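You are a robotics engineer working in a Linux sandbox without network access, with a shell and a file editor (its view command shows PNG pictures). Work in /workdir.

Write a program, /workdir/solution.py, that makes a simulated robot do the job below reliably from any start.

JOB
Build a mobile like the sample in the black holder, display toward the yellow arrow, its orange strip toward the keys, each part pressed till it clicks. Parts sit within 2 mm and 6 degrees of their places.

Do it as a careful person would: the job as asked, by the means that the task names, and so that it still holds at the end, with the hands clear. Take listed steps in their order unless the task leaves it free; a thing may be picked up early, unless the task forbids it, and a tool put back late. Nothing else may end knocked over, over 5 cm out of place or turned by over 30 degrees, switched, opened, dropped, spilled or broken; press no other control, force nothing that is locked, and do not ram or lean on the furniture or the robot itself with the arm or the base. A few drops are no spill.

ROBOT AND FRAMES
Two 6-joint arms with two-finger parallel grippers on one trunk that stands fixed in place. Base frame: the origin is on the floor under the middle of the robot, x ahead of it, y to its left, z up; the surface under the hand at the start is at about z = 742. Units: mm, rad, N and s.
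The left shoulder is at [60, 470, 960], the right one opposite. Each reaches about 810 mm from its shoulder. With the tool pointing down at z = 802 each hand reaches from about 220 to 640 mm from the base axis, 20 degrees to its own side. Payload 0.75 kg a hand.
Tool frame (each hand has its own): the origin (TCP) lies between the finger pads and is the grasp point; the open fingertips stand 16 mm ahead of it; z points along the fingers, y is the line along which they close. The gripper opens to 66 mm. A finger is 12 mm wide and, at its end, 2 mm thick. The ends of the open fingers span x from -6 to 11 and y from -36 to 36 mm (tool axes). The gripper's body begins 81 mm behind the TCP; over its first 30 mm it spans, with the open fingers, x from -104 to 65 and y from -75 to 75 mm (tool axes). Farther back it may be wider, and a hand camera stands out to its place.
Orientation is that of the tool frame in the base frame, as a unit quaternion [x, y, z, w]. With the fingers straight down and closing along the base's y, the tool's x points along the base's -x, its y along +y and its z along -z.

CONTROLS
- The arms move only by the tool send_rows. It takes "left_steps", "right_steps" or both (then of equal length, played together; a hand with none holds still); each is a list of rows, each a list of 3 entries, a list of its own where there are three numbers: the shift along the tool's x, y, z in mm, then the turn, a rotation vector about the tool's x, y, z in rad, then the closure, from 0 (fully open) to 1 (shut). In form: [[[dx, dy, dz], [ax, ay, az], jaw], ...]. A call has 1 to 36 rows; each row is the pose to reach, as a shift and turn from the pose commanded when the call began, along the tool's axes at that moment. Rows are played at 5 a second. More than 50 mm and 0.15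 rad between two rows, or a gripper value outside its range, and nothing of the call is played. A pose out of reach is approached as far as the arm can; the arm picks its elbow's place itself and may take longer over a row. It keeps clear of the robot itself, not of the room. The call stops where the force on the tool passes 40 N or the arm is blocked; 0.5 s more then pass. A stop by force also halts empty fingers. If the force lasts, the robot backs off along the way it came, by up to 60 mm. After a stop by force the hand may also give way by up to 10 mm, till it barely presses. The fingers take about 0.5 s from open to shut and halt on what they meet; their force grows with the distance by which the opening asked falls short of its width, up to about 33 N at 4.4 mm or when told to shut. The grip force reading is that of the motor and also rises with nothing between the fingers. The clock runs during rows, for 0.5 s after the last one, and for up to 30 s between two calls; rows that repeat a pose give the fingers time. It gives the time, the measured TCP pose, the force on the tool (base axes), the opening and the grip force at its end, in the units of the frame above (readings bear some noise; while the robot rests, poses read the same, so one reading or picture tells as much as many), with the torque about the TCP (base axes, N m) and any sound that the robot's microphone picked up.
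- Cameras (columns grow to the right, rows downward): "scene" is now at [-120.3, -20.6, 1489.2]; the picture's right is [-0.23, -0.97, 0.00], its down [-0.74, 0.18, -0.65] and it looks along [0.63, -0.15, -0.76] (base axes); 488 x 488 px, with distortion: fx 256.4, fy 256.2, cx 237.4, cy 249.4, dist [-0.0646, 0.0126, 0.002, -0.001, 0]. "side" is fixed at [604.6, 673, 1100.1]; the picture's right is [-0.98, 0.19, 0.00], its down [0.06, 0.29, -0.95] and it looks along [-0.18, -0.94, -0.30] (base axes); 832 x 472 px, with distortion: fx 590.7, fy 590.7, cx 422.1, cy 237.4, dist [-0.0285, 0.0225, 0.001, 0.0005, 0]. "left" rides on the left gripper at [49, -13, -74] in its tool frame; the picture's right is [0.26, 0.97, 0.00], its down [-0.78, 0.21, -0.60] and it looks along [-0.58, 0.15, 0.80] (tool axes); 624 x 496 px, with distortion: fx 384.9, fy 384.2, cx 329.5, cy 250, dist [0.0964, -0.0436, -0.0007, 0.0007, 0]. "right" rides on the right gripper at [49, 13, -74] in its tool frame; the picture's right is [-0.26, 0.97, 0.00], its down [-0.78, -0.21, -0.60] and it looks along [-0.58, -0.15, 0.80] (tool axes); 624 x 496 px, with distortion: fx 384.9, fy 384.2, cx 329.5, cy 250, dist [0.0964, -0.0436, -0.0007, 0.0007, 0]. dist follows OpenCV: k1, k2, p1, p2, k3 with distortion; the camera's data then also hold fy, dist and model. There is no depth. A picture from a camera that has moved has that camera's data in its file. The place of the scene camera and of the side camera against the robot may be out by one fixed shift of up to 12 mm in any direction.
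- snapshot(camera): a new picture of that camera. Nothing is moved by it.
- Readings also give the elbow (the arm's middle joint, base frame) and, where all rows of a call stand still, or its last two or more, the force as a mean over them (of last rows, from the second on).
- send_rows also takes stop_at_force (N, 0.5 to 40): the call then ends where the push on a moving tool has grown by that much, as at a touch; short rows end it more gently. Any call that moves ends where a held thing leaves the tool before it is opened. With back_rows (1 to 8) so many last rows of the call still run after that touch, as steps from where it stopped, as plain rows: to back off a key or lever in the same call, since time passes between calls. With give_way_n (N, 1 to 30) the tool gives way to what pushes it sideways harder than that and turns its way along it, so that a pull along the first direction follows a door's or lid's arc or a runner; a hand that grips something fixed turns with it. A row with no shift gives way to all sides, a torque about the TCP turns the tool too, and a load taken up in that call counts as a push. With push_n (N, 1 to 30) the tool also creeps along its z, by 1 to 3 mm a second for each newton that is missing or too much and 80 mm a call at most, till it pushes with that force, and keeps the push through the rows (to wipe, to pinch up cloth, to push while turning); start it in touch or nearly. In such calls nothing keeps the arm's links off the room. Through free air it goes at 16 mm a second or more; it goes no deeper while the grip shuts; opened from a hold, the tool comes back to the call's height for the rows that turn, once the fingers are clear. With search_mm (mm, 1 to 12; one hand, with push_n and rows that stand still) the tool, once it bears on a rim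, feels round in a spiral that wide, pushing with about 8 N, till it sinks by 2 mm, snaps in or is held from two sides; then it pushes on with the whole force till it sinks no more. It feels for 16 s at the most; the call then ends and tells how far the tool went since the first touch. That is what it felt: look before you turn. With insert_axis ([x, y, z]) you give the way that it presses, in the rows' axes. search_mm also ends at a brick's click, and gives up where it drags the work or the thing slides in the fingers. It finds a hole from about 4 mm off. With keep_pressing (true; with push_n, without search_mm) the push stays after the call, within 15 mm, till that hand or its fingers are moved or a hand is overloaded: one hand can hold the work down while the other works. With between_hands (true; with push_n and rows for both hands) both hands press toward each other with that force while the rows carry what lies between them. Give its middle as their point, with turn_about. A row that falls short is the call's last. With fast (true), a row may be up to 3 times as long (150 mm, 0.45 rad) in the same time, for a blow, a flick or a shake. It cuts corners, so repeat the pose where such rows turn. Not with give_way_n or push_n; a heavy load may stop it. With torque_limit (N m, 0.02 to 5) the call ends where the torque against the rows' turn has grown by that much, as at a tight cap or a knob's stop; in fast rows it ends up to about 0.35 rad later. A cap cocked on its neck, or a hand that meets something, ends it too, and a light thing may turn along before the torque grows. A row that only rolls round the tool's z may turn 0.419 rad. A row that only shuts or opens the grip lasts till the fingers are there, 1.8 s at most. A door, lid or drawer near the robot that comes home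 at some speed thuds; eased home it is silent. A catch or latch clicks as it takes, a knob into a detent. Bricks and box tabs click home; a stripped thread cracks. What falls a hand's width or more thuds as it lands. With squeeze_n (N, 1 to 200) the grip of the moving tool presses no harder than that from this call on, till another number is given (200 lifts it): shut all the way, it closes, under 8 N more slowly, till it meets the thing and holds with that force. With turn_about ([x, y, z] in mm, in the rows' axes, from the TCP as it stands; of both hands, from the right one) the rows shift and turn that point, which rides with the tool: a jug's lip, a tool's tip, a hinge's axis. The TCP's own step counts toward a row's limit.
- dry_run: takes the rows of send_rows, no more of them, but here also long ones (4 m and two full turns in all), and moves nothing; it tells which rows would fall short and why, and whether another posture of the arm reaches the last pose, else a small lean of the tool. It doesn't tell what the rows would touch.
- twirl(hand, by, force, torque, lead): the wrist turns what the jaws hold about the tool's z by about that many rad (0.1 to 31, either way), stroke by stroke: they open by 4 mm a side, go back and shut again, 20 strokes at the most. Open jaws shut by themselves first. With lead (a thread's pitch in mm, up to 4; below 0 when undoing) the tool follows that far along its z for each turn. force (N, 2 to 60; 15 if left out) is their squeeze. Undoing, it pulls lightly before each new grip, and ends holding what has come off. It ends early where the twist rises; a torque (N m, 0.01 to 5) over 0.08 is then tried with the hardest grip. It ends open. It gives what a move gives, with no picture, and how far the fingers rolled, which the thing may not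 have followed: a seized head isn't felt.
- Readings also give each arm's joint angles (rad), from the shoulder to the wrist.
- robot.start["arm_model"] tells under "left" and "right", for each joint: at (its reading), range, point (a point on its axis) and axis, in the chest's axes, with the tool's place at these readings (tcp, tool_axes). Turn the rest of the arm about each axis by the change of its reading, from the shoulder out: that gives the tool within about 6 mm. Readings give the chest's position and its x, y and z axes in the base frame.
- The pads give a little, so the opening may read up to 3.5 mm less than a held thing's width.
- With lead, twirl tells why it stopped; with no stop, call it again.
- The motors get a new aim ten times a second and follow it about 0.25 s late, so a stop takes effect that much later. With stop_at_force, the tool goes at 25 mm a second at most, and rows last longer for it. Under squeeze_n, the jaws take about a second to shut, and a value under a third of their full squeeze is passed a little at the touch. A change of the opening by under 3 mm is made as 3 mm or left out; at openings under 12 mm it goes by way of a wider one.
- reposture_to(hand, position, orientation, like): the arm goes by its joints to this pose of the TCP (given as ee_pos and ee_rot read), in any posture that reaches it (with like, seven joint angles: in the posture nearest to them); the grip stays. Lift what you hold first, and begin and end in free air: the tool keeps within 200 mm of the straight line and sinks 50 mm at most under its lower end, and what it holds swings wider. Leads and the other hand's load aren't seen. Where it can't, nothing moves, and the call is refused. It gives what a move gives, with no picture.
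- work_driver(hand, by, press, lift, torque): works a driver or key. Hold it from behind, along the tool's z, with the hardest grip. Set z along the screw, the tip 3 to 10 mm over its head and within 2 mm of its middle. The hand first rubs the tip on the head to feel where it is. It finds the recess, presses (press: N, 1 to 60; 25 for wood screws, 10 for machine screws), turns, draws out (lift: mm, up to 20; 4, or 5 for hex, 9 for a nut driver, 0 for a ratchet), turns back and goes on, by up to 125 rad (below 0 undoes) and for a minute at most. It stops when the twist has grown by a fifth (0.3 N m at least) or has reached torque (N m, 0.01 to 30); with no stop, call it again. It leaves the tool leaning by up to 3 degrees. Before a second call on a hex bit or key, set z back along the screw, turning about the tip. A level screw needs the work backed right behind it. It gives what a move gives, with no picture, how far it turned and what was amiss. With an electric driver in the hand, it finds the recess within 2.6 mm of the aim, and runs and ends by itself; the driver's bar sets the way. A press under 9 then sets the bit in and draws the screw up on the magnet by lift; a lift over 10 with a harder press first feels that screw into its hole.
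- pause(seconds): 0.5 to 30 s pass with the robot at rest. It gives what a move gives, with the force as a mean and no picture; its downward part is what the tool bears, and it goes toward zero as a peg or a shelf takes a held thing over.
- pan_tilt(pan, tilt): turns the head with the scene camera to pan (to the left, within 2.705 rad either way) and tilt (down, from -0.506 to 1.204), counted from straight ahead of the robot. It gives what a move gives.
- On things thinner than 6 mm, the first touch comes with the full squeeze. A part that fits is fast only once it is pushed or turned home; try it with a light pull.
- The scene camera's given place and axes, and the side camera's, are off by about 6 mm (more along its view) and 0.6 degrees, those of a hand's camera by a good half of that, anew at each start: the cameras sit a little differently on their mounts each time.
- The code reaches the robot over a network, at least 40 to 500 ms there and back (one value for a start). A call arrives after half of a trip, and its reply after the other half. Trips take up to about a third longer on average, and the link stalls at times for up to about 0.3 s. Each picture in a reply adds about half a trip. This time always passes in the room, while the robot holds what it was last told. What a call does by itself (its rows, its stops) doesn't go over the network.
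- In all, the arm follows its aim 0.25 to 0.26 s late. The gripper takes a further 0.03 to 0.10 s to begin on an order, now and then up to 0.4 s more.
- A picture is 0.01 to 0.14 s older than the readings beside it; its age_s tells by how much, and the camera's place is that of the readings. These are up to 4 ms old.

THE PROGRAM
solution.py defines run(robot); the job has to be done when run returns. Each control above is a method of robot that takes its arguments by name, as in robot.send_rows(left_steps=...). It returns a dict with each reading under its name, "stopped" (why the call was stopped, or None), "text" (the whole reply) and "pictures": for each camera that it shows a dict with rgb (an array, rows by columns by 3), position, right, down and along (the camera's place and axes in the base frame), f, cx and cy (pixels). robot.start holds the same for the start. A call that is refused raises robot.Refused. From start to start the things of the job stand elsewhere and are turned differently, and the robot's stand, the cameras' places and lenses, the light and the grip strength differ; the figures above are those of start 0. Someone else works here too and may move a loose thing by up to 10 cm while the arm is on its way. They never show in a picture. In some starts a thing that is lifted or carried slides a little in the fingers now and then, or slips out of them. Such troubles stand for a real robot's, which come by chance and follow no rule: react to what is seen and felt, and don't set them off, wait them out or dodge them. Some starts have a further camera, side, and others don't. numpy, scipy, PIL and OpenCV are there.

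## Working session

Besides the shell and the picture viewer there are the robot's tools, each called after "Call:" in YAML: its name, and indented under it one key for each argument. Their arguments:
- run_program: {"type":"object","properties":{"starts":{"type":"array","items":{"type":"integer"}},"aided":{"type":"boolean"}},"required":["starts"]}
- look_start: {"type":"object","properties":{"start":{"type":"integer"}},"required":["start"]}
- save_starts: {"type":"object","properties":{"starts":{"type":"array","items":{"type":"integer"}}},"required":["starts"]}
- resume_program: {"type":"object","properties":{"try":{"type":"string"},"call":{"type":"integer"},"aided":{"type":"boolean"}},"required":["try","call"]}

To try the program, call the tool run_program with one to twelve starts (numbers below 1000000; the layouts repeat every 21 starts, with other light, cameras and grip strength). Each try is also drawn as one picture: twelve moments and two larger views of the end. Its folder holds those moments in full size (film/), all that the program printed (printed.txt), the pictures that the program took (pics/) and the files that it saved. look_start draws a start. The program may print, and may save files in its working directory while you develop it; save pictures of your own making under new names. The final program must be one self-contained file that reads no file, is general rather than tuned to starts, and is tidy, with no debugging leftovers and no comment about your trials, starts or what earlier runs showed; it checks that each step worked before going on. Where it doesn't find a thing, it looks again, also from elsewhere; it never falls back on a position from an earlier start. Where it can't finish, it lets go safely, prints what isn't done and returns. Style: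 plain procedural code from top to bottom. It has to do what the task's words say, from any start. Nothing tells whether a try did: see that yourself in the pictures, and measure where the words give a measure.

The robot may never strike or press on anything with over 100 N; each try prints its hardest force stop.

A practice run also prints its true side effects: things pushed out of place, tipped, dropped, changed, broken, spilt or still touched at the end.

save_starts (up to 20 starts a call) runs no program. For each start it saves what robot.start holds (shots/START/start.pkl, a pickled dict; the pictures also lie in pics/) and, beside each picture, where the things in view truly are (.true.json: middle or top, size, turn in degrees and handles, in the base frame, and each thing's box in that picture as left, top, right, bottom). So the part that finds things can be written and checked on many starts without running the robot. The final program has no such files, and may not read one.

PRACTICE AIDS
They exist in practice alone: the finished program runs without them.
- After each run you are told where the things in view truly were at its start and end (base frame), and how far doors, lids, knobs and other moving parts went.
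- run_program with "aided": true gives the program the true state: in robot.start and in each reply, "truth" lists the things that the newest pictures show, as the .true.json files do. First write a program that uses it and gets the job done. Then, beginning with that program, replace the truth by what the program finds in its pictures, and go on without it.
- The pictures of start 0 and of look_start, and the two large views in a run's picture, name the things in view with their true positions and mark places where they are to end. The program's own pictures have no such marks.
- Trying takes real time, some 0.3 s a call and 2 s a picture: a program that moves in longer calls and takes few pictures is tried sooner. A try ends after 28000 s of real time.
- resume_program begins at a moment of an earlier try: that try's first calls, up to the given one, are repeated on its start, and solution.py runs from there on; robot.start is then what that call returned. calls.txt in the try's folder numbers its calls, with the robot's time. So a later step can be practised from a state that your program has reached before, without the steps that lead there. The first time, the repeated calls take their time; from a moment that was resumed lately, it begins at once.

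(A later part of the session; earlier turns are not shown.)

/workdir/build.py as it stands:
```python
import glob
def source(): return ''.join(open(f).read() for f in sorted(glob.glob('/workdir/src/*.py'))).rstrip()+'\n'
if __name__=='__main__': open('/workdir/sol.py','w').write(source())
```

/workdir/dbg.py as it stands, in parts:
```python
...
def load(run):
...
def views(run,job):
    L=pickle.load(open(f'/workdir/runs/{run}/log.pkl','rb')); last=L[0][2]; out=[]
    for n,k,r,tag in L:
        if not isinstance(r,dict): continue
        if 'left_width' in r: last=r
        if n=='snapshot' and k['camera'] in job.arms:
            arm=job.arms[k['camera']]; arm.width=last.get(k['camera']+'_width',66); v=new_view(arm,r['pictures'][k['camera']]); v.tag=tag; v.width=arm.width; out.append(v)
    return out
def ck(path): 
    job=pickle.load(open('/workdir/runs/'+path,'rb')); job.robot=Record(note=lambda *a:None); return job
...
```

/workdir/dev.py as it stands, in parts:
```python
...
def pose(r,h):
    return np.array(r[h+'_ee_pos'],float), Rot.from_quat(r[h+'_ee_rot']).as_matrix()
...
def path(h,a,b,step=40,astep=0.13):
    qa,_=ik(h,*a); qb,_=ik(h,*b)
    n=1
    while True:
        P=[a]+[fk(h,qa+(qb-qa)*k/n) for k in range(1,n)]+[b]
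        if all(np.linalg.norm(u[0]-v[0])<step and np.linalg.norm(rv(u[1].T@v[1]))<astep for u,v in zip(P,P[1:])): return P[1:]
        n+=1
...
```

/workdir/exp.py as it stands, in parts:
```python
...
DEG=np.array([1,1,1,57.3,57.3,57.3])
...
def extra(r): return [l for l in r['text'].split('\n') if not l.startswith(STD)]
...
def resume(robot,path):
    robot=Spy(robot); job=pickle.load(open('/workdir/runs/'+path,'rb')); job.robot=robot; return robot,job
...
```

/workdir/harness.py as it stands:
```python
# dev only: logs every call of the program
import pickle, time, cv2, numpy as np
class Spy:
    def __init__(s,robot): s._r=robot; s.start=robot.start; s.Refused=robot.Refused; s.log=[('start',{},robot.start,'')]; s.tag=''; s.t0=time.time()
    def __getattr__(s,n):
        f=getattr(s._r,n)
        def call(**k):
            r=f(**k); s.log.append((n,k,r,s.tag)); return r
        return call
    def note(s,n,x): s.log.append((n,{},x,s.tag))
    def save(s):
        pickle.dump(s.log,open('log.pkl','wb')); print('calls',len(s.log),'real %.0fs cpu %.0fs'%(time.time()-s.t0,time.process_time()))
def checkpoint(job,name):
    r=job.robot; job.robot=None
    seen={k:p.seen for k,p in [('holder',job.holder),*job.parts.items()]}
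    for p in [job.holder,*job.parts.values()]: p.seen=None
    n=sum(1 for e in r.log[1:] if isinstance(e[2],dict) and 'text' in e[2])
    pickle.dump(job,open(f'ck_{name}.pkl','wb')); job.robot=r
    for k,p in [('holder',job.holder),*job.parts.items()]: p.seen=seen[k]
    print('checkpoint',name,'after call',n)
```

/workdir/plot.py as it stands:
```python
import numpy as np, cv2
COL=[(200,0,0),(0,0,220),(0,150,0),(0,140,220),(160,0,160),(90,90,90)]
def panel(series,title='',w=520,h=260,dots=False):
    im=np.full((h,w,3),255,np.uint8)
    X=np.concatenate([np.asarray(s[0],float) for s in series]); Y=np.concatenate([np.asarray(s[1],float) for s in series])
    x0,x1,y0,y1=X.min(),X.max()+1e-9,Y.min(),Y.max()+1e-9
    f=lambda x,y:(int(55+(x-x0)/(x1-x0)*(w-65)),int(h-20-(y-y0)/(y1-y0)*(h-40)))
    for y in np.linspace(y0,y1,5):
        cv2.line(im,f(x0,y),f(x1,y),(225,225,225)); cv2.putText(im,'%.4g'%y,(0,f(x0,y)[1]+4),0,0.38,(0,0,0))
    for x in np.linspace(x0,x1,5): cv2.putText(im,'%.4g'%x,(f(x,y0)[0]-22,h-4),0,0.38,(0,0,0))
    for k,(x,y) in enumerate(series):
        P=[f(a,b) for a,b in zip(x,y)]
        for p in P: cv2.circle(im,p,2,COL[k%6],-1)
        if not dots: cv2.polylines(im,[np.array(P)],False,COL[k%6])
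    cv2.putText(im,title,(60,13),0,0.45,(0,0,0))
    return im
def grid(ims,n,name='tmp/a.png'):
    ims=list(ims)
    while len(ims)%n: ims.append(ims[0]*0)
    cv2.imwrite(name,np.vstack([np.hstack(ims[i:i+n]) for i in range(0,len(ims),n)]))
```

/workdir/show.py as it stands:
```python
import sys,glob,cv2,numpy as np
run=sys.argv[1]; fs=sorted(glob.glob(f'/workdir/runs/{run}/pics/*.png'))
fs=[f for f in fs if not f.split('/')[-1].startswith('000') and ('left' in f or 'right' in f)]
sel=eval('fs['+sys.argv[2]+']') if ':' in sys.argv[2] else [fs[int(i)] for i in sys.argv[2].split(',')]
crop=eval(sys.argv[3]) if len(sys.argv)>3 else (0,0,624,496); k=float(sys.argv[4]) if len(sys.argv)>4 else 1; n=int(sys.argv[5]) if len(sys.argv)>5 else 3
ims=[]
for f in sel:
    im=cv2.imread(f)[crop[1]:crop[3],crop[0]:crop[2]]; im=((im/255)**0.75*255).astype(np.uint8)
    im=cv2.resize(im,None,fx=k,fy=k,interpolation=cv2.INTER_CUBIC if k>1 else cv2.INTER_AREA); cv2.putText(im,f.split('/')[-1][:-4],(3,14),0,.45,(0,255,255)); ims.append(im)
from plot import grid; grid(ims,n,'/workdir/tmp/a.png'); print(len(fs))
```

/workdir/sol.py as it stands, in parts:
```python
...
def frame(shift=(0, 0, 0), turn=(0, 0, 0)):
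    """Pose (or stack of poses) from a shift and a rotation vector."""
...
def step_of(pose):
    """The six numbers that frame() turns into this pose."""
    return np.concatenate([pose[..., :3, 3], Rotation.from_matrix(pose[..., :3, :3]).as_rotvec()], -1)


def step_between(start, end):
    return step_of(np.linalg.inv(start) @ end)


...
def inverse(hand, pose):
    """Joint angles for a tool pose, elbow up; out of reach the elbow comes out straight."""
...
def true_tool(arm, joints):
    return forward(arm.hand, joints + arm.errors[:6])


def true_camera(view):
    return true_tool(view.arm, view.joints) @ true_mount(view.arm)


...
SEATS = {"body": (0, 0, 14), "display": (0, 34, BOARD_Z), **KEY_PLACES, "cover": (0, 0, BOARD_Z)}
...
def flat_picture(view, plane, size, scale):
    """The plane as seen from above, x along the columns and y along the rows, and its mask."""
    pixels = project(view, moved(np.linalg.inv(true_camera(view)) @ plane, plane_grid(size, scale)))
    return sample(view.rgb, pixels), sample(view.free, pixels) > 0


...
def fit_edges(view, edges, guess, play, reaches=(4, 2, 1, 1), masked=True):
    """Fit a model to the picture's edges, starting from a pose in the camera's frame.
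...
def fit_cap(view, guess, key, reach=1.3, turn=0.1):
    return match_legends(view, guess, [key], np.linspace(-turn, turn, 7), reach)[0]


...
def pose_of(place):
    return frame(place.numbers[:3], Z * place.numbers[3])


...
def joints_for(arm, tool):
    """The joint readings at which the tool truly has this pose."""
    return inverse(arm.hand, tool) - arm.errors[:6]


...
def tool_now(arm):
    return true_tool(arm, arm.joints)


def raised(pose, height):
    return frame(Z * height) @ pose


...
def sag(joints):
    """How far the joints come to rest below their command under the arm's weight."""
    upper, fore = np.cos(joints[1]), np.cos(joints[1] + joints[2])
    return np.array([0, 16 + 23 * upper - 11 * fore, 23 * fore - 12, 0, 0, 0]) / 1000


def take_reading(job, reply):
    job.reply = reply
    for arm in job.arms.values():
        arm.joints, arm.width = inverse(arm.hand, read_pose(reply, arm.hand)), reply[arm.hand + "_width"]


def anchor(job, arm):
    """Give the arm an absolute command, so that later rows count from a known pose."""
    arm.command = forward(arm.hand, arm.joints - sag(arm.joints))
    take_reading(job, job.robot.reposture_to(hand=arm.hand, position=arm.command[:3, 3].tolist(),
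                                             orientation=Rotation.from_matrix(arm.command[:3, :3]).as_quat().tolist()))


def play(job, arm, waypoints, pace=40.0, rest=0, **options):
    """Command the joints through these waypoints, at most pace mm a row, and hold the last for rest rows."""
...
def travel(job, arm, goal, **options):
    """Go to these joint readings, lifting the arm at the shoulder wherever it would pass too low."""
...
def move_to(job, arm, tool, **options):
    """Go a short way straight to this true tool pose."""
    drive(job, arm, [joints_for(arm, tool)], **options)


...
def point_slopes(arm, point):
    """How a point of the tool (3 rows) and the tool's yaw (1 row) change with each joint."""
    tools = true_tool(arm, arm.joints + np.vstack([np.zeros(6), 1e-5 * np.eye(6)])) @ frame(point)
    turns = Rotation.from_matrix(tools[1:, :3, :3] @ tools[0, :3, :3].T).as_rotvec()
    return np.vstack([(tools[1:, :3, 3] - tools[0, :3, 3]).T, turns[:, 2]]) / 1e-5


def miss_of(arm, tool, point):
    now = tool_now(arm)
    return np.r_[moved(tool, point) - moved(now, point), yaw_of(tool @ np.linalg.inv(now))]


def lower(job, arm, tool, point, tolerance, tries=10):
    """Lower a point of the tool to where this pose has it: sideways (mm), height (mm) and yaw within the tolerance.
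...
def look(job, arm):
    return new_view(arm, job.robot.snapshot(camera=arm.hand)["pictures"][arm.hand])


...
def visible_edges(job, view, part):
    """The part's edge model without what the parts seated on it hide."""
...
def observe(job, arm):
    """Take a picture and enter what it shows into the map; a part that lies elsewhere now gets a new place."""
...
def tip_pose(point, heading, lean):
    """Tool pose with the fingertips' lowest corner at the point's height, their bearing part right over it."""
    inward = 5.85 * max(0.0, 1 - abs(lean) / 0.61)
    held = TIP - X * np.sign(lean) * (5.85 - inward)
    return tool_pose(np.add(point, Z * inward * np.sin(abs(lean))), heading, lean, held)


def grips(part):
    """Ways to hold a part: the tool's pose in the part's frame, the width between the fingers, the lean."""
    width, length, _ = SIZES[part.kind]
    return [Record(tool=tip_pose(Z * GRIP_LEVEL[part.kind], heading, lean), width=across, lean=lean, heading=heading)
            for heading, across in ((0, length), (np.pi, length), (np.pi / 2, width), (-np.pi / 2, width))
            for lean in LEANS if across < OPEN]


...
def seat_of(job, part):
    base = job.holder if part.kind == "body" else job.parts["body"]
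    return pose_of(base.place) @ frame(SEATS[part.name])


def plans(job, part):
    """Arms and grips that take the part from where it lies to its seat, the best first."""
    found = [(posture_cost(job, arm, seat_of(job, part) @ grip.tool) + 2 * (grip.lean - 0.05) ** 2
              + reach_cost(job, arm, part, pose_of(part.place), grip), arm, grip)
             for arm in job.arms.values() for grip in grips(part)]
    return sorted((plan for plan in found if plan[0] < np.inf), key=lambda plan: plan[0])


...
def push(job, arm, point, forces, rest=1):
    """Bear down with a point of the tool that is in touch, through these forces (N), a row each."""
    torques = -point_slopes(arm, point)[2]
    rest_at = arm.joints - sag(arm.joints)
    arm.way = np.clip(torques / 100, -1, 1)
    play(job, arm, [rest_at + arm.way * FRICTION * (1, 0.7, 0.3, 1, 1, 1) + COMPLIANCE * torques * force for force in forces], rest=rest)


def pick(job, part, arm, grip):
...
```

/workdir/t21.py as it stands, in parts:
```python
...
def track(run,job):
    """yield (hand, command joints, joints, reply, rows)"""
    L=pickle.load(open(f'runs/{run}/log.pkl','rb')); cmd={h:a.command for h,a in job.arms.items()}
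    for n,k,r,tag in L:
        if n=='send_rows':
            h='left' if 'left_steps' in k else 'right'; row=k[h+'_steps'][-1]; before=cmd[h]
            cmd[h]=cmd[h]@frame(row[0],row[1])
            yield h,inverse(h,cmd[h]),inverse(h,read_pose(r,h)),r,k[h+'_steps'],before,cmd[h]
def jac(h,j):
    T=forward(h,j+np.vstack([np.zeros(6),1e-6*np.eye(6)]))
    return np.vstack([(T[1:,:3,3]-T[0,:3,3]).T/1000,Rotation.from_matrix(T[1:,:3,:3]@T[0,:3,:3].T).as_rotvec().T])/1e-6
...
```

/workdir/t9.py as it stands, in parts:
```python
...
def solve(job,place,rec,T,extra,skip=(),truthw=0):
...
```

```bash
cd /workdir && cat > t25.py <<'E'
from t21 import *
job=ck('015_start3/ck_caps.pkl')
L=pickle.load(open('runs/018_start3/log.pkl','rb'))
last=None
for h,c,j,r,rows,b,a in list(track('018_start3',job))[10:]:
    print(len(rows),'dcmd',(a[:3,3]-b[:3,3]).round(1),'jaw %.2f'%rows[-1][2],'pos',r[h+'_ee_pos'],'w',r[h+'_width'],'c-j',((c-j+sag(j))*1000).round(0),'F',r[h+'_ft_force'],r['clock'],[l for l in r['text'].split('\n') if 'heard' in l])
E
OPENBLAS_NUM_THREADS=1 python t25.py; python show.py 018_start3 2: "(150,30,510,300)" 1.2 4
```

```text
4 dcmd [  0.4  -3.1 -25.4] jaw 1.00 pos [405.0, 9.9, 798.0] w 13.7 c-j [ -8.  15.  13.   5.  -8. -11.] F [0.8, 0.9, 0.6] 592.0 []
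2 dcmd [ 1.  -1.1 -6.7] jaw 1.00 pos [405.6, 9.2, 791.5] w 13.7 c-j [-7. 17. 10. -3. -4. -8.] F [0.2, 1.4, 3.0] 593.1 []
2 dcmd [ 0.6 -0.6 -2.1] jaw 1.00 pos [406.0, 7.7, 788.2] w 13.7 c-j [-6. 20. -3. -4.  9. -4.] F [1.1, 1.1, 1.8] 594.2 []
4 dcmd [0. 0. 0.] jaw 0.70 pos [405.5, 6.3, 786.5] w 19.8 c-j [-5. 16.  1. -4. -1.  0.] F [-2.4, -2.5, 1.7] 596.2 []
6 dcmd [ 0.3  7.1 41. ] jaw 0.45 pos [405.9, 6.3, 808.1] w 35.7 c-j [  1. -14.  -3.   2.  -4.  -1.] F [1.8, 2.5, -2.3] 598.2 []
4 dcmd [ -0.6  -0.9 -26.3] jaw 0.65 pos [405.8, 8.8, 798.0] w 22.8 c-j [-2. 14. -4.  1. -5. -3.] F [-5.2, -6.9, 1.4] 600.6 []
2 dcmd [-0.2 -1.3 -7.9] jaw 0.65 pos [405.8, 8.6, 790.3] w 22.8 c-j [-2. 12. -0. -1. -3.  2.] F [-3.8, -5.6, 1.0] 601.8 []
2 dcmd [-0.3 -1.2 -2.4] jaw 0.65 pos [406.3, 8.6, 790.0] w 22.8 c-j [-2. 15.  1.  0. -0. -1.] F [-2.0, -3.5, 0.8] 602.9 []
2 dcmd [-0.7 -1.2 -2.2] jaw 0.65 pos [404.9, 6.1, 786.0] w 22.8 c-j [-1. 12.  0. -3. -5.  0.] F [-2.9, -3.1, 0.9] 604.0 []
5 dcmd [-0.  0.  0.] jaw 1.00 pos [405.0, 6.5, 786.0] w 13.7 c-j [-1. 11.  3. -3. -6.  0.] F [-2.1, -3.2, 1.6] 606.0 []
4 dcmd [ 1.5  4.9 34.4] jaw 1.00 pos [405.6, 6.5, 801.8] w 13.7 c-j [  0. -19.   1.   3.  -6.  -5.] F [0.5, 0.0, -3.1] 607.6 []
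4 dcmd [ -4.5  -5.1 -28.2] jaw 1.00 pos [407.3, 7.5, 796.3] w 13.7 c-j [  5.   8.  22.  -6. -12.  12.] F [0.3, 0.5, 1.7] 609.1 []
2 dcmd [-0.8 -0.5 -5.8] jaw 1.00 pos [407.1, 7.0, 791.1] w 13.7 c-j [ 5. 11. 17. -0. -5.  0.] F [0.3, -0.3, 1.4] 610.2 []
2 dcmd [-0.7 -0.1 -2.2] jaw 1.00 pos [406.4, 6.2, 789.1] w 13.7 c-j [ 4. 14. 12.  3. -3. -6.] F [1.4, 1.3, 1.1] 611.4 []
2 dcmd [-0.2  0.5 -0.8] jaw 1.00 pos [405.7, 5.9, 787.8] w 13.7 c-j [ 4. 15.  9.  4. -3. -9.] F [0.9, 0.5, 1.8] 612.5 []
2 dcmd [0.4 0.7 0. ] jaw 1.00 pos [404.8, 6.4, 786.7] w 13.7 c-j [ 4. 12. 11. -1. -9. -0.] F [-1.3, -1.8, 2.2] 613.6 []
2 dcmd [1.1 0.3 0. ] jaw 1.00 pos [405.4, 7.2, 786.8] w 13.7 c-j [ 3. 13. 11. -1. -9.  8.] F [0.2, 1.4, 1.2] 614.7 []
4 dcmd [ 0.  0. -0.] jaw 0.70 pos [404.9, 6.4, 783.7] w 19.8 c-j [ 3. 13. -2. -2.  6.  8.] F [3.0, 2.5, -0.1] 616.8 []
6 dcmd [ 4.5  4.  38.7] jaw 0.45 pos [405.2, 7.0, 803.4] w 35.7 c-j [  0. -21.   5.  -0.  -8.  -3.] F [0.8, 0.5, -2.8] 618.8 []
4 dcmd [ -4.3  -4.3 -29.1] jaw 0.65 pos [406.6, 8.5, 797.9] w 22.8 c-j [ 3. 13. 16. -2. -7. -7.] F [0.7, 1.1, 0.2] 621.0 []
2 dcmd [-0.8 -0.4 -7.2] jaw 0.65 pos [406.2, 8.3, 791.0] w 22.8 c-j [  3.  15.  12.  -1.  -1. -10.] F [1.8, 0.7, 1.5] 622.1 []
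2 dcmd [-0.5 -0.3 -2.4] jaw 0.65 pos [405.6, 8.0, 789.0] w 22.8 c-j [ 3. 18.  6. -0.  5. -1.] F [0.8, 0.5, 1.3] 623.3 []
2 dcmd [-0.  -0.1 -1. ] jaw 0.65 pos [403.6, 6.3, 784.2] w 22.8 c-j [ 3. 12.  7. -5. -3.  9.] F [-1.9, -3.7, 1.8] 624.4 []
2 dcmd [1.6 1.3 0. ] jaw 0.65 pos [404.2, 5.9, 783.1] w 22.8 c-j [  3.  11.   6.  -4. -11.   9.] F [-4.5, -6.9, 0.5] 625.5 []
2 dcmd [1.1 1.6 0.1] jaw 0.65 pos [405.5, 7.6, 783.6] w 22.8 c-j [  3.  12.   6.  -2. -11.   7.] F [-1.1, -1.9, 1.2] 626.6 []
5 dcmd [ 0. -0.  0.] jaw 1.00 pos [406.0, 8.3, 783.6] w 13.7 c-j [  2.  10.  10.  -0. -11.   4.] F [1.1, -0.6, 3.3] 628.5 []
5 dcmd [ 4.2  4.1 35.7] jaw 1.00 pos [405.5, 7.0, 799.2] w 13.7 c-j [  1. -15.  -7.   0.  -5.  -5.] F [-0.7, -0.4, -1.9] 630.2 []
4 dcmd [ -2.6  -2.9 -25.2] jaw 1.00 pos [409.5, 8.1, 795.4] w 13.7 c-j [ 6. 18. -3.  1.  1.  2.] F [-2.1, -2.6, 2.3] 631.8 []
2 dcmd [-1.8 -0.  -7.4] jaw 1.00 pos [407.1, 8.9, 788.3] w 13.7 c-j [ 6. 18. -1. -4.  1. -1.] F [-1.9, -2.3, 2.4] 632.9 []
2 dcmd [ 0.1 -0.7 -2.4] jaw 1.00 pos [407.8, 8.0, 786.7] w 13.7 c-j [ 5. 18.  0.  3. -1. -7.] F [0.1, -1.8, 2.8] 634.0 []
2 dcmd [-0.5  0.1 -1.3] jaw 1.00 pos [407.1, 8.8, 785.2] w 13.7 c-j [ 5. 18.  1.  0.  2. -8.] F [-1.7, -1.3, 1.5] 635.2 []
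4 dcmd [-0.  0. -0.] jaw 0.70 pos [408.3, 5.8, 783.6] w 19.8 c-j [ 9. 14.  4.  2. -9. -7.] F [-4.3, -7.5, 1.9] 637.1 []
6 dcmd [ 7.   0.9 40.2] jaw 0.45 pos [410.4, 5.9, 804.7] w 35.7 c-j [  4. -14.  -5.  -1.   5.   1.] F [2.2, 4.0, -3.0] 639.0 []
9
```

View /workdir/tmp/a.png

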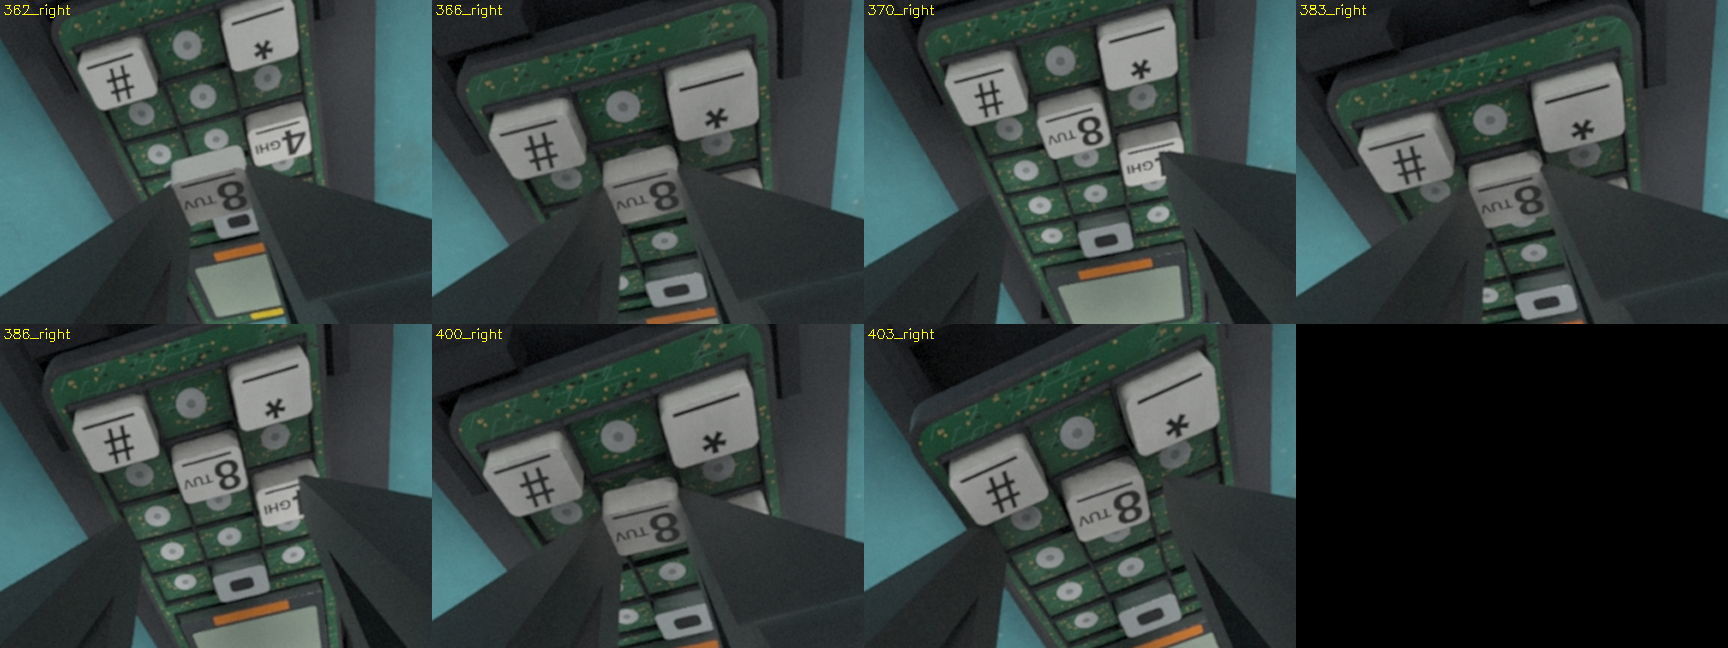

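```bash
cd /workdir
cat > solution.py <<'E'
import sys
sys.path.insert(0,'/workdir')
from exp import *
def run(robot):
    robot,job=resume(robot,'015_start3/ck_caps.pkl'); rng=np.random.default_rng(0)
    try:
        arm=job.arms['right']; T=raised(seat_of(job,job.parts['8'])@tip_pose(Z*3,-np.pi/2,-.2),40); arm.jaw=0.7
        travel(job,arm,joints_for(arm,T))
        def rec(kind,k): robot.note('n',(kind,k,inverse('right',arm.command),arm.joints.copy(),job.reply))
        for rep in range(3):
          for kind in ('pause','zero','jaw','tiny','centre'):
            move_to(job,arm,raised(T,15),pace=12); move_to(job,arm,T,pace=12,rest=1); rec(kind,0)
            for k in range(1,8):
                if kind=='pause': take_reading(job,robot.pause(seconds=1))
                elif kind=='zero': take_reading(job,robot.send_rows(right_steps=[[[0,0,0],[0,0,0],arm.jaw]]*2))
                elif kind=='jaw': arm.jaw=1.3-arm.jaw; take_reading(job,robot.send_rows(right_steps=[[[0,0,0],[0,0,0],arm.jaw]]*2))
                elif kind=='tiny': play(job,arm,[inverse('right',arm.command)+np.eye(6)[1]*0.0006],rest=1)
                elif kind=='centre':
                    if k==1: play(job,arm,[arm.joints-sag(arm.joints)],rest=1)
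                    else: arm.jaw=1.3-arm.jaw; take_reading(job,robot.send_rows(right_steps=[[[0,0,0],[0,0,0],arm.jaw]]*2))
                rec(kind,k)
    finally: robot.save()
E
cat > t26.py <<'E'
from t21 import *
L=pickle.load(open('runs/019_start3/log.pkl','rb')); N=[r for n,k,r,t in L if n=='n']
t=[r[4]['clock'] for r in N]; E=np.array([(r[2]-r[3]+sag(r[3]))*1000 for r in N])
tau=np.array([-jac('right',r[3]).T@np.r_[r[4]['right_ft_force'],r[4]['right_ft_torque']] for r in N])
i=np.arange(len(N))
ims=[panel([(i[k:k+8],E[k:k+8,j]) for k in range(0,len(N),8)],f'cmd-j {j}',w=900,h=190) for j in range(6)]
im2=[panel([(i[k:k+8],tau[k:k+8,j]) for k in range(0,len(N),8)],f'tau {j}',w=900,h=190) for j in range(6)]
grid([x for p in zip(ims,im2) for x in p],2)
P=np.array([r[4]['right_ee_pos'] for r in N])
for k in range(0,len(N),8): print(N[k][0],np.linalg.norm(np.diff(P[k:k+8],axis=0),axis=1))
E
```

```text
(no output)
```

Call:
resume_program:
  try: "015_start3"
  call: 302
  aided: true

```text
start 3: the program ran to its end; ended at 756 s after 137 calls; force stops 0; side effects: none; picture: runs/019_start3/film.png
truly, at the start (base frame, mm): keypad phone body middle [273.0, 49.0, 749.0], turned -29.0 degrees; small display middle [429.0, 181.0, 755.0], turned -79.0 degrees; call keycap middle [415.0, -85.0, 745.0], turned -59.0 degrees; end keycap middle [325.0, -49.0, 745.0], turned -16.0 degrees; one keycap middle [539.0, 38.0, 745.0], turned 74.0 degrees; two keycap middle [296.0, -67.0, 745.0], turned -39.0 degrees; three keycap middle [559.0, -143.0, 745.0], turned 60.0 degrees; four keycap middle [540.0, -330.0, 745.0], turned 51.0 degrees; five keycap middle [607.0, -256.0, 745.0], turned -57.0 degrees; six keycap middle [588.0, 15.0, 745.0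], turned -107.0 degrees; seven keycap middle [679.0, -134.0, 745.0], turned -9.0 degrees; eight keycap middle [389.0, -104.0, 745.0], turned -77.0 degrees; nine keycap middle [465.0, -225.0, 745.0], turned 127.0 degrees; star keycap middle [535.0, -240.0, 745.0], turned 44.0 degrees; zero keycap middle [515.0, -67.0, 745.0], turned -102.0 degrees; hash keycap middle [520.0, -151.0, 745.0], turned -29.0 degrees
truly, at the end (base frame, mm): keypad phone body middle [431.0, 35.0, 763.0], turned -45.0 degrees; small display middle [455.0, 59.0, 765.0], turned -45.0 degrees; call keycap middle [415.0, -85.0, 745.0], turned -59.0 degrees; end keycap middle [325.0, -49.0, 745.0], turned -16.0 degrees; one keycap middle [539.0, 38.0, 745.0], turned 74.0 degrees; two keycap middle [296.0, -67.0, 745.0], turned -39.0 degrees; three keycap middle [559.0, -143.0, 745.0], turned 60.0 degrees; four keycap middle [401.0, 29.0, 768.0], turned -45.0 degrees; five keycap middle [607.0, -256.0, 745.0], turned -57.0 degrees; six keycap middle [588.0, 15.0, 745.0], turned -107.0 degrees; seven keycap middle [679.0, -134.0, 745.0], turned -9.0 degrees; eight keycap middle [389.0, -104.0, 745.0], turned -77.0 degrees; nine keycap middle [465.0, -225.0, 745.0], turned 127.0 degrees; star keycap middle [383.0, 10.0, 767.0], turned -45.0 degrees; zero keycap middle [515.0, -67.0, 745.0], turned -102.0 degrees; hash keycap middle [406.0, -13.0, 767.0], turned -44.0 degrees
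calls 258 real 131s cpu 1s
```

```bash
cd /workdir && OPENBLAS_NUM_THREADS=1 python t26.py
```

```text
pause [0.71 0.59 0.81 0.45 0.32 0.45 0.28]
zero [0.46 0.49 0.41 0.17 0.37 0.59 0.33]
jaw [2.   0.58 1.41 0.71 0.4  0.28 0.51]
tiny [2.03 1.93 0.2  0.22 1.36 0.22 0.83]
centre [0.79 0.3  1.35 1.58 0.64 0.46 1.54]
pause [1.37 0.37 0.67 0.32 0.4  0.22 0.33]
zero [0.37 1.18 0.83 0.22 0.22 0.33 0.22]
jaw [1.65 0.65 0.37 0.78 0.28 0.36 0.24]
tiny [0.52 0.1  1.78 0.51 0.54 0.33 0.65]
centre [1.46 1.4  1.14 1.55 0.44 0.81 0.58]
pause [0.5  0.49 2.44 1.57 0.17 0.1  0.14]
zero [0.46 2.05 0.2  0.24 0.32 0.14 0.2 ]
jaw [0.97 2.1  1.71 0.88 0.22 0.17 0.14]
tiny [0.33 0.5  0.37 0.22 1.57 1.03 0.22]
centre [0.73 0.81 0.35 0.76 0.85 1.17 0.45]
```

View /workdir/tmp/a.png

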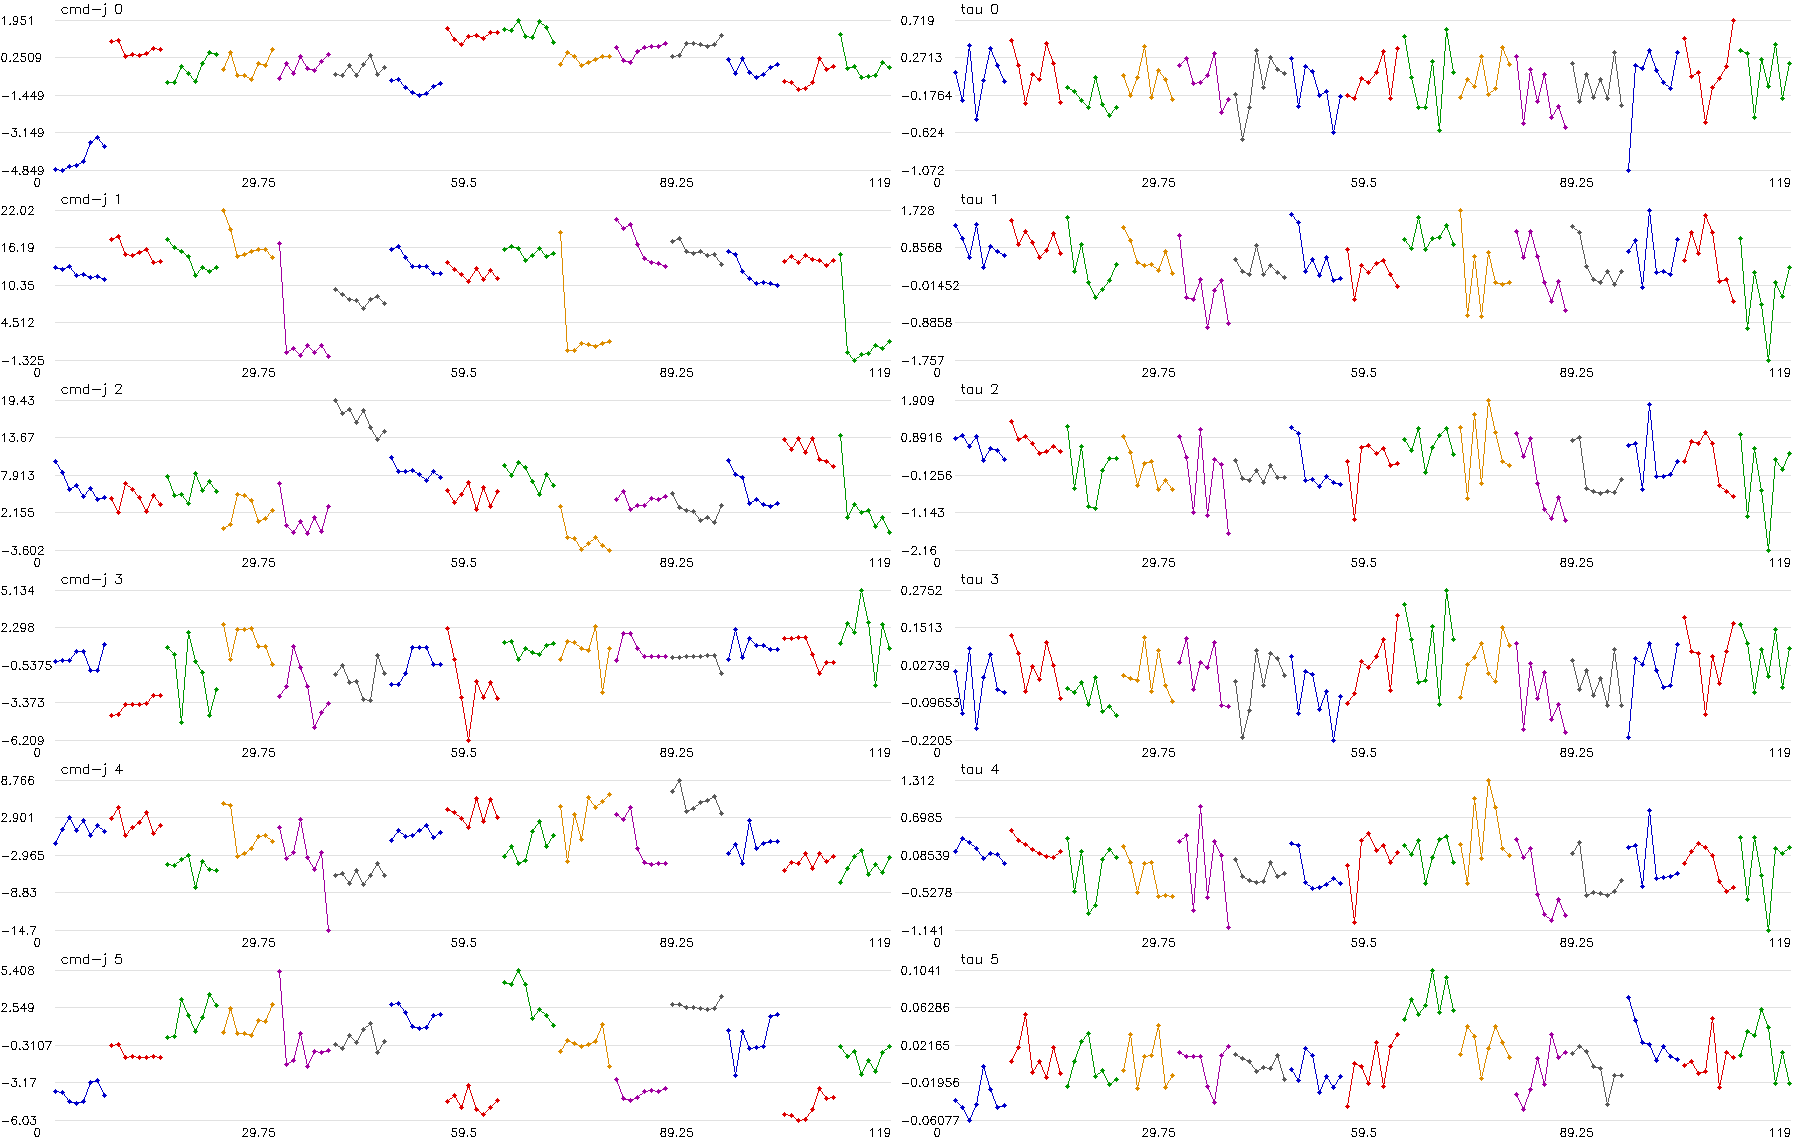

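```bash
cd /workdir
sed -n 300,320p runs/017_start3/calls.txt | tr '\n' ';'
cat > solution.py <<'E'
import sys
sys.path.insert(0,'/workdir')
from exp import *
def run(robot):
    robot,job=resume(robot,'015_start3/ck_caps.pkl'); rng=np.random.default_rng(3)
    try:
        take_reading(job,robot.start); job.arms['right'].jaw=1.0; anchor(job,job.arms['right'])
        for k in '*#4': job.parts[k].place.numbers[2]+=0.6; job.parts[k].place.height+=.6
        part=job.parts['8']; _,arm,grip=plans(job,part)[0]
        pick(job,part,arm,grip); print('held',step_of(grip.tool@arm.load.pose)*DEG,arm.width); move_to(job,arm,raised(tool_now(arm),30),pace=12,rest=1)
        travel(job,arm,joints_for(arm,raised(seat_of(job,part)@grip.tool,25)),rest=2); observe(job,arm); S=seat_of(job,part)
        checkpoint(job,'hold8')
        arm.load.pose[1,3]=0; c=arm.load.pose[:3,3]; home=S@np.linalg.inv(arm.load.pose)
        at=lambda: '(%.1f %.1f %.1f|%.0f)'%(*step_between(S,tool_now(arm)@arm.load.pose)[:3],job.reply['right_ft_force'][2])
        for i in range(12):
            r=rng.uniform(1.0,2.5); a=i*np.pi/2+(rng.uniform(0,6.28) if i>7 else 0); off=frame((r*np.cos(a),r*np.sin(a),0))
            tool=S@off@np.linalg.inv(arm.load.pose); robot.tag=f'try{i}'
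            move_to(job,arm,raised(tool,10),pace=12,rest=1); lower(job,arm,raised(tool,4),c,(1,1.0,.03),4); tr=[at()]
            push(job,arm,c,(3,5),2); tr.append(at()); push(job,arm,c,(4,)); tr.append(at()); look(job,arm)
            for k in range(5):
                miss=miss_of(arm,home,c); miss[2]=0
                if np.hypot(*miss[:2])<0.25: break
                step=np.zeros(6); step[[1,3,4,5]]=np.linalg.solve(point_slopes(arm,c)[:,[1,3,4,5]],miss)
                play(job,arm,[inverse('right',arm.command)+step],rest=1); tr.append(at())
            look(job,arm); print(i,*tr,extra(job.reply))
            move_to(job,arm,raised(tool_now(arm),18),pace=12)
    finally: robot.save()
E
python build.py
```

```text
300 565.9 s send_rows;301 567.5 s send_rows;302 567.6 s snapshot;303 569.7 s send_rows;304 570.8 s send_rows;305 572.0 s send_rows;306 573.1 s send_rows;307 574.2 s send_rows;308 576.5 s send_rows;309 577.7 s send_rows;310 578.8 s send_rows;311 580.0 s send_rows;312 581.1 s send_rows;313 582.2 s send_rows;314 583.4 s send_rows;315 586.2 s send_rows;316 587.1 s send_rows;317 588.3 s pause;318 589.2 s send_rows;319 590.1 s send_rows;320 591.1 s send_rows;
```

Call:
resume_program:
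  try: "017_start3"
  call: 316
  aided: true

```text
start 3: the program ran to its end; ended at 792 s after 179 calls; force stops 0; side effects: kp eight is still touched; picture: runs/020_start3/film.png
truly, at the start (base frame, mm): keypad phone body middle [273.0, 49.0, 749.0], turned -29.0 degrees; small display middle [429.0, 181.0, 755.0], turned -79.0 degrees; call keycap middle [415.0, -85.0, 745.0], turned -59.0 degrees; end keycap middle [325.0, -49.0, 745.0], turned -16.0 degrees; one keycap middle [539.0, 38.0, 745.0], turned 74.0 degrees; two keycap middle [296.0, -67.0, 745.0], turned -39.0 degrees; three keycap middle [559.0, -143.0, 745.0], turned 60.0 degrees; four keycap middle [540.0, -330.0, 745.0], turned 51.0 degrees; five keycap middle [607.0, -256.0, 745.0], turned -57.0 degrees; six keycap middle [588.0, 15.0, 745.0], turned -107.0 degrees; seven keycap middle [679.0, -134.0, 745.0], turned -9.0 degrees; eight keycap middle [389.0, -104.0, 745.0], turned -77.0 degrees; nine keycap middle [465.0, -225.0, 745.0], turned 127.0 degrees; star keycap middle [535.0, -240.0, 745.0], turned 44.0 degrees; zero keycap middle [515.0, -67.0, 745.0], turned -102.0 degrees; hash keycap middle [520.0, -151.0, 745.0], turned -29.0 degrees
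truly, at the end (base frame, mm): keypad phone body middle [431.0, 35.0, 763.0], turned -45.0 degrees; small display middle [455.0, 59.0, 765.0], turned -45.0 degrees; call keycap middle [415.0, -85.0, 745.0], turned -59.0 degrees; end keycap middle [325.0, -49.0, 745.0], turned -16.0 degrees; one keycap middle [539.0, 38.0, 745.0], turned 74.0 degrees; two keycap middle [296.0, -67.0, 745.0], turned -39.0 degrees; three keycap middle [559.0, -143.0, 745.0], turned 60.0 degrees; four keycap middle [401.0, 29.0, 767.0], turned -45.0 degrees; five keycap middle [607.0, -256.0, 745.0], turned -57.0 degrees; six keycap middle [588.0, 15.0, 745.0], turned -107.0 degrees; seven keycap middle [679.0, -134.0, 745.0], turned -9.0 degrees; eight keycap middle [404.0, 9.0, 784.0], turned -45.0 degrees; nine keycap middle [465.0, -225.0, 745.0], turned 127.0 degrees; star keycap middle [382.0, 10.0, 767.0], turned -45.0 degrees; zero keycap middle [515.0, -67.0, 745.0], turned -102.0 degrees; hash keycap middle [406.0, -13.0, 767.0], turned -44.0 degrees
held [ 0.35  0.71  0.78 -0.34 -0.17 -0.26] 13.7
checkpoint hold8 after call 14
0 (1.1 -0.6 3.0|1) (1.3 -1.4 1.2|1) (1.4 -1.5 1.2|1) (0.8 -0.3 0.9|4) (0.7 -0.2 0.9|6) (0.6 -0.2 0.9|5) (0.5 -0.2 0.9|4) (0.4 -0.3 1.0|4) []
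1 (0.2 1.6 4.8|1) (-0.5 0.2 3.4|2) (0.0 -0.1 3.0|1) []
2 (-1.8 -0.1 3.9|2) (-1.3 -1.7 1.9|5) (-1.4 -1.6 1.9|6) (0.7 -0.9 1.9|2) (0.1 -1.3 1.1|2) (0.1 0.5 1.2|2) (0.3 0.7 0.9|5) (0.0 -0.3 1.0|4) []
3 (0.3 -1.0 3.0|1) (0.5 -1.3 1.9|2) (0.5 -1.1 1.0|3) (0.5 -1.1 1.0|3) (0.0 -0.5 1.0|2) (-0.1 -0.5 0.9|4) (0.1 -0.5 1.0|5) (-0.1 0.9 0.8|7) []
4 (1.3 -1.0 2.6|1) (1.2 -1.4 1.1|2) (1.1 -0.9 0.9|5) (1.2 -1.0 1.0|5) (0.9 -1.0 1.1|4) (0.7 -0.5 1.0|4) (0.7 -0.4 1.0|4) (0.1 0.8 1.3|4) []
5 (0.1 0.7 2.2|1) (0.4 -0.2 0.8|4) (0.4 -0.2 0.8|4) (0.4 -0.2 0.8|5) (0.4 -0.2 0.8|4) (0.4 -0.3 0.8|3) (0.2 0.6 0.8|6) (0.2 0.6 0.8|6) []
6 (-2.3 0.0 3.1|0) (-2.2 -0.6 2.0|5) (-2.2 -0.7 2.0|5) (-2.2 -0.6 2.0|6) (-1.3 -0.4 2.1|4) (1.6 -0.7 1.0|3) (1.5 -0.5 0.9|2) (0.6 1.1 0.8|6) []
7 (-0.2 -0.9 4.8|2) (-0.3 -2.9 2.3|1) (-0.2 -3.0 2.1|3) (0.2 -0.7 1.9|2) (0.4 -1.0 1.0|3) (0.3 0.6 1.1|2) (0.4 0.7 0.9|4) (0.4 -0.3 0.9|3) []
8 (1.5 0.8 1.3|2) (1.5 0.7 0.9|6) (1.4 0.7 0.8|6) (1.4 0.5 0.9|6) (1.2 0.2 0.9|5) (0.8 0.2 0.6|6) (0.6 -0.1 0.7|5) (0.4 0.0 0.7|6) []
9 (-0.6 1.2 8.1|1) (-0.4 -2.9 3.5|1) (-0.3 -3.2 3.0|2) (0.7 -0.8 2.3|2) (0.7 -0.9 2.1|2) (0.1 -0.6 1.9|2) (-0.1 -0.9 1.7|2) (0.2 -0.0 1.2|2) []
10 (0.7 0.8 3.3|1) (1.1 -1.0 1.1|3) (1.1 -0.9 1.0|5) (0.1 0.3 1.0|4) (0.1 -0.2 0.8|5) []
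11 (-0.8 -2.5 7.5|1) (-0.2 -6.1 3.3|1) (-0.1 -5.9 2.9|5) (-0.4 -2.0 2.0|3) (0.6 -0.4 1.7|1) (0.3 -0.9 0.9|3) (0.1 0.4 1.1|2) (0.1 0.4 1.0|3) []
calls 234 real 185s cpu 3s
```

```bash
cd /workdir
cat > t27.py <<'E'
from dbg import *
job=ck('020_start3/ck_hold8.pkl'); b=job.parts['body']; arm=job.arms['right']
V=views('020_start3',job)[2:]
ims=[]
def flat(v,P):
    rgb,free=flat_picture(v,P@frame(Z*6.6),(120,96),6)
    im=(np.clip(rgb/255,0,1)**.75*255).astype(np.uint8); c,_=cv2.findContours(free.astype(np.uint8),cv2.RETR_LIST,cv2.CHAIN_APPROX_SIMPLE); cv2.drawContours(im,c,-1,(255,128,0))
    cv2.rectangle(im,(18,17),(101,78),(255,0,255)); return cv2.resize(im[::-1,:,::-1],None,fx=2,fy=2)
for v in V[:24]:
    fit=fit_edges(v,visible_edges(job,v,b),np.linalg.inv(true_camera(v))@pose_of(b.place),(1,1,.3,.002,.002,.02),(2,1,1))
    B=true_camera(v)@fit.pose; S=B@frame(SEATS['8']); P=true_tool(arm,v.joints)@arm.load.pose
    m=fit_cap(v,P,'8',2.5,.1)
    print(v.tag,'body',step_between(pose_of(b.place),B)[:3],'%.2f %.2f'%(fit.share,fit.seen),'inhand',(step_between(P,m.pose)*DEG)[[0,1,5]],'%.2f'%m.score,'rel',(step_between(S,m.pose)*DEG)[[0,1,2,5]])
    ims.append(flat(v,m.pose))
job=ck('015_start3/ck_caps.pkl'); V=views('015_start3',job)
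for i,k in ((2,'*'),(9,'#'),(16,'4')):
    v=V[i]; g=[g for g in grips(job.parts[k]) if abs(g.heading-{'*':1.57,'#':-1.57,'4':1.57}[k])<.1 and abs(np.degrees(g.lean)-{'*':12,'#':-8,'4':16}[k])<1][0]
    m=fit_cap(v,true_tool(v.arm,v.joints)@np.linalg.inv(g.tool),k,2.5,.1); ims.append(flat(v,m.pose))
grid(ims[-12:],6)
E
OPENBLAS_NUM_THREADS=1 python t27.py
```

```text
try0 body [0.75 0.07 0.18] 0.80 0.40 inhand [-1.12 -0.02  0.5 ] 0.89 rel [ 0.1  -0.89  1.18  0.71]
try0 body [ 0.38  0.74 -0.16] 0.77 0.40 inhand [-1.11 -0.02  0.42] 0.89 rel [-0.5   0.08  1.16  0.5 ]
try1 body [ 0.04  0.51 -0.07] 0.77 0.40 inhand [-1.11 -0.02  0.38] 0.89 rel [-0.44 -0.26  3.    0.39]
try1 body [ 0.11  0.49 -0.04] 0.75 0.39 inhand [-1.11 -0.01  0.34] 0.89 rel [-0.43 -0.34  2.95  0.36]
try2 body [ 0.05  0.34 -0.18] 0.80 0.41 inhand [-1.11 -0.01  0.24] 0.89 rel [-1.87 -1.48  1.98  0.46]
try2 body [ 0.21  0.63 -0.15] 0.76 0.39 inhand [-1.11 -0.01  0.17] 0.89 rel [-0.4  -0.33  1.07  0.52]
try3 body [0.16 0.12 0.07] 0.76 0.38 inhand [-1.11 -0.    0.11] 0.89 rel [-0.04 -0.73  1.3   0.15]
try3 body [ 0.02  0.9  -0.12] 0.79 0.42 inhand [-1.1   0.    0.02] 0.89 rel [-0.37  0.59  0.95  0.18]
try4 body [ 0.83  0.01 -0.22] 0.81 0.40 inhand [-1.11  0.01  0.  ] 0.89 rel [ 0.06 -0.4   0.96 -0.2 ]
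try4 body [ 0.18  0.72 -0.12] 0.79 0.42 inhand [-1.1   0.01 -0.05] 0.89 rel [-0.49  0.45  1.06  0.07]
try5 body [ 0.09  0.64 -0.1 ] 0.80 0.40 inhand [-1.11  0.01 -0.07] 0.89 rel [-0.16 -0.45  1.03 -0.01]
try5 body [ 0.08  0.88 -0.17] 0.79 0.40 inhand [-1.1   0.01 -0.07] 0.89 rel [-0.39  0.23  0.98 -0.11]
try6 body [ 0.01  0.08 -0.07] 0.83 0.44 inhand [-1.11  0.02 -0.11] 0.89 rel [-2.52 -0.47  2.05 -0.27]
try6 body [ 0.44  0.91 -0.19] 0.80 0.42 inhand [-1.09  0.07 -0.71] 0.88 rel [-0.09  0.7   0.84 -0.83]
try7 body [ 0.34 -0.01 -0.1 ] 0.85 0.42 inhand [-1.09  0.07 -0.7 ] 0.88 rel [-0.81 -2.42  2.12 -0.64]
try7 body [ 0.29  0.61 -0.11] 0.81 0.41 inhand [-1.12  0.07 -1.01] 0.88 rel [-0.09 -0.41  0.98 -1.11]
try8 body [ 1.02  0.76 -0.09] 0.77 0.40 inhand [-1.1   0.11 -0.95] 0.87 rel [ 0.11  0.55  0.89 -0.83]
try8 body [ 0.66  0.57 -0.24] 0.79 0.41 inhand [-1.11  0.07 -1.01] 0.88 rel [-0.56  0.02  0.83 -0.77]
try9 body [ 0.24  0.04 -0.22] 0.76 0.38 inhand [-1.11  0.07 -1.03] 0.88 rel [-0.71 -2.46  3.01 -1.13]
try9 body [ 0.04  0.28 -0.09] 0.75 0.40 inhand [-1.11  0.11 -1.3 ] 0.87 rel [-0.23  0.45  1.19 -1.  ]
try10 body [ 0.37  0.02 -0.22] 0.81 0.39 inhand [-1.11  0.11 -1.25] 0.87 rel [ 0.05 -0.37  1.   -1.72]
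try10 body [ 0.26  0.36 -0.13] 0.78 0.40 inhand [-1.11  0.11 -1.23] 0.87 rel [-0.47 -0.18  0.99 -1.28]
try11 body [ 0.06 -0.17 -0.19] 0.84 0.41 inhand [-1.12  0.12 -1.25] 0.87 rel [-0.86 -5.09  2.78 -0.82]
try11 body [ 0.22  0.36 -0.11] 0.75 0.40 inhand [-1.08  0.25  0.96] 0.87 rel [-0.09  0.67  1.    0.97]
```

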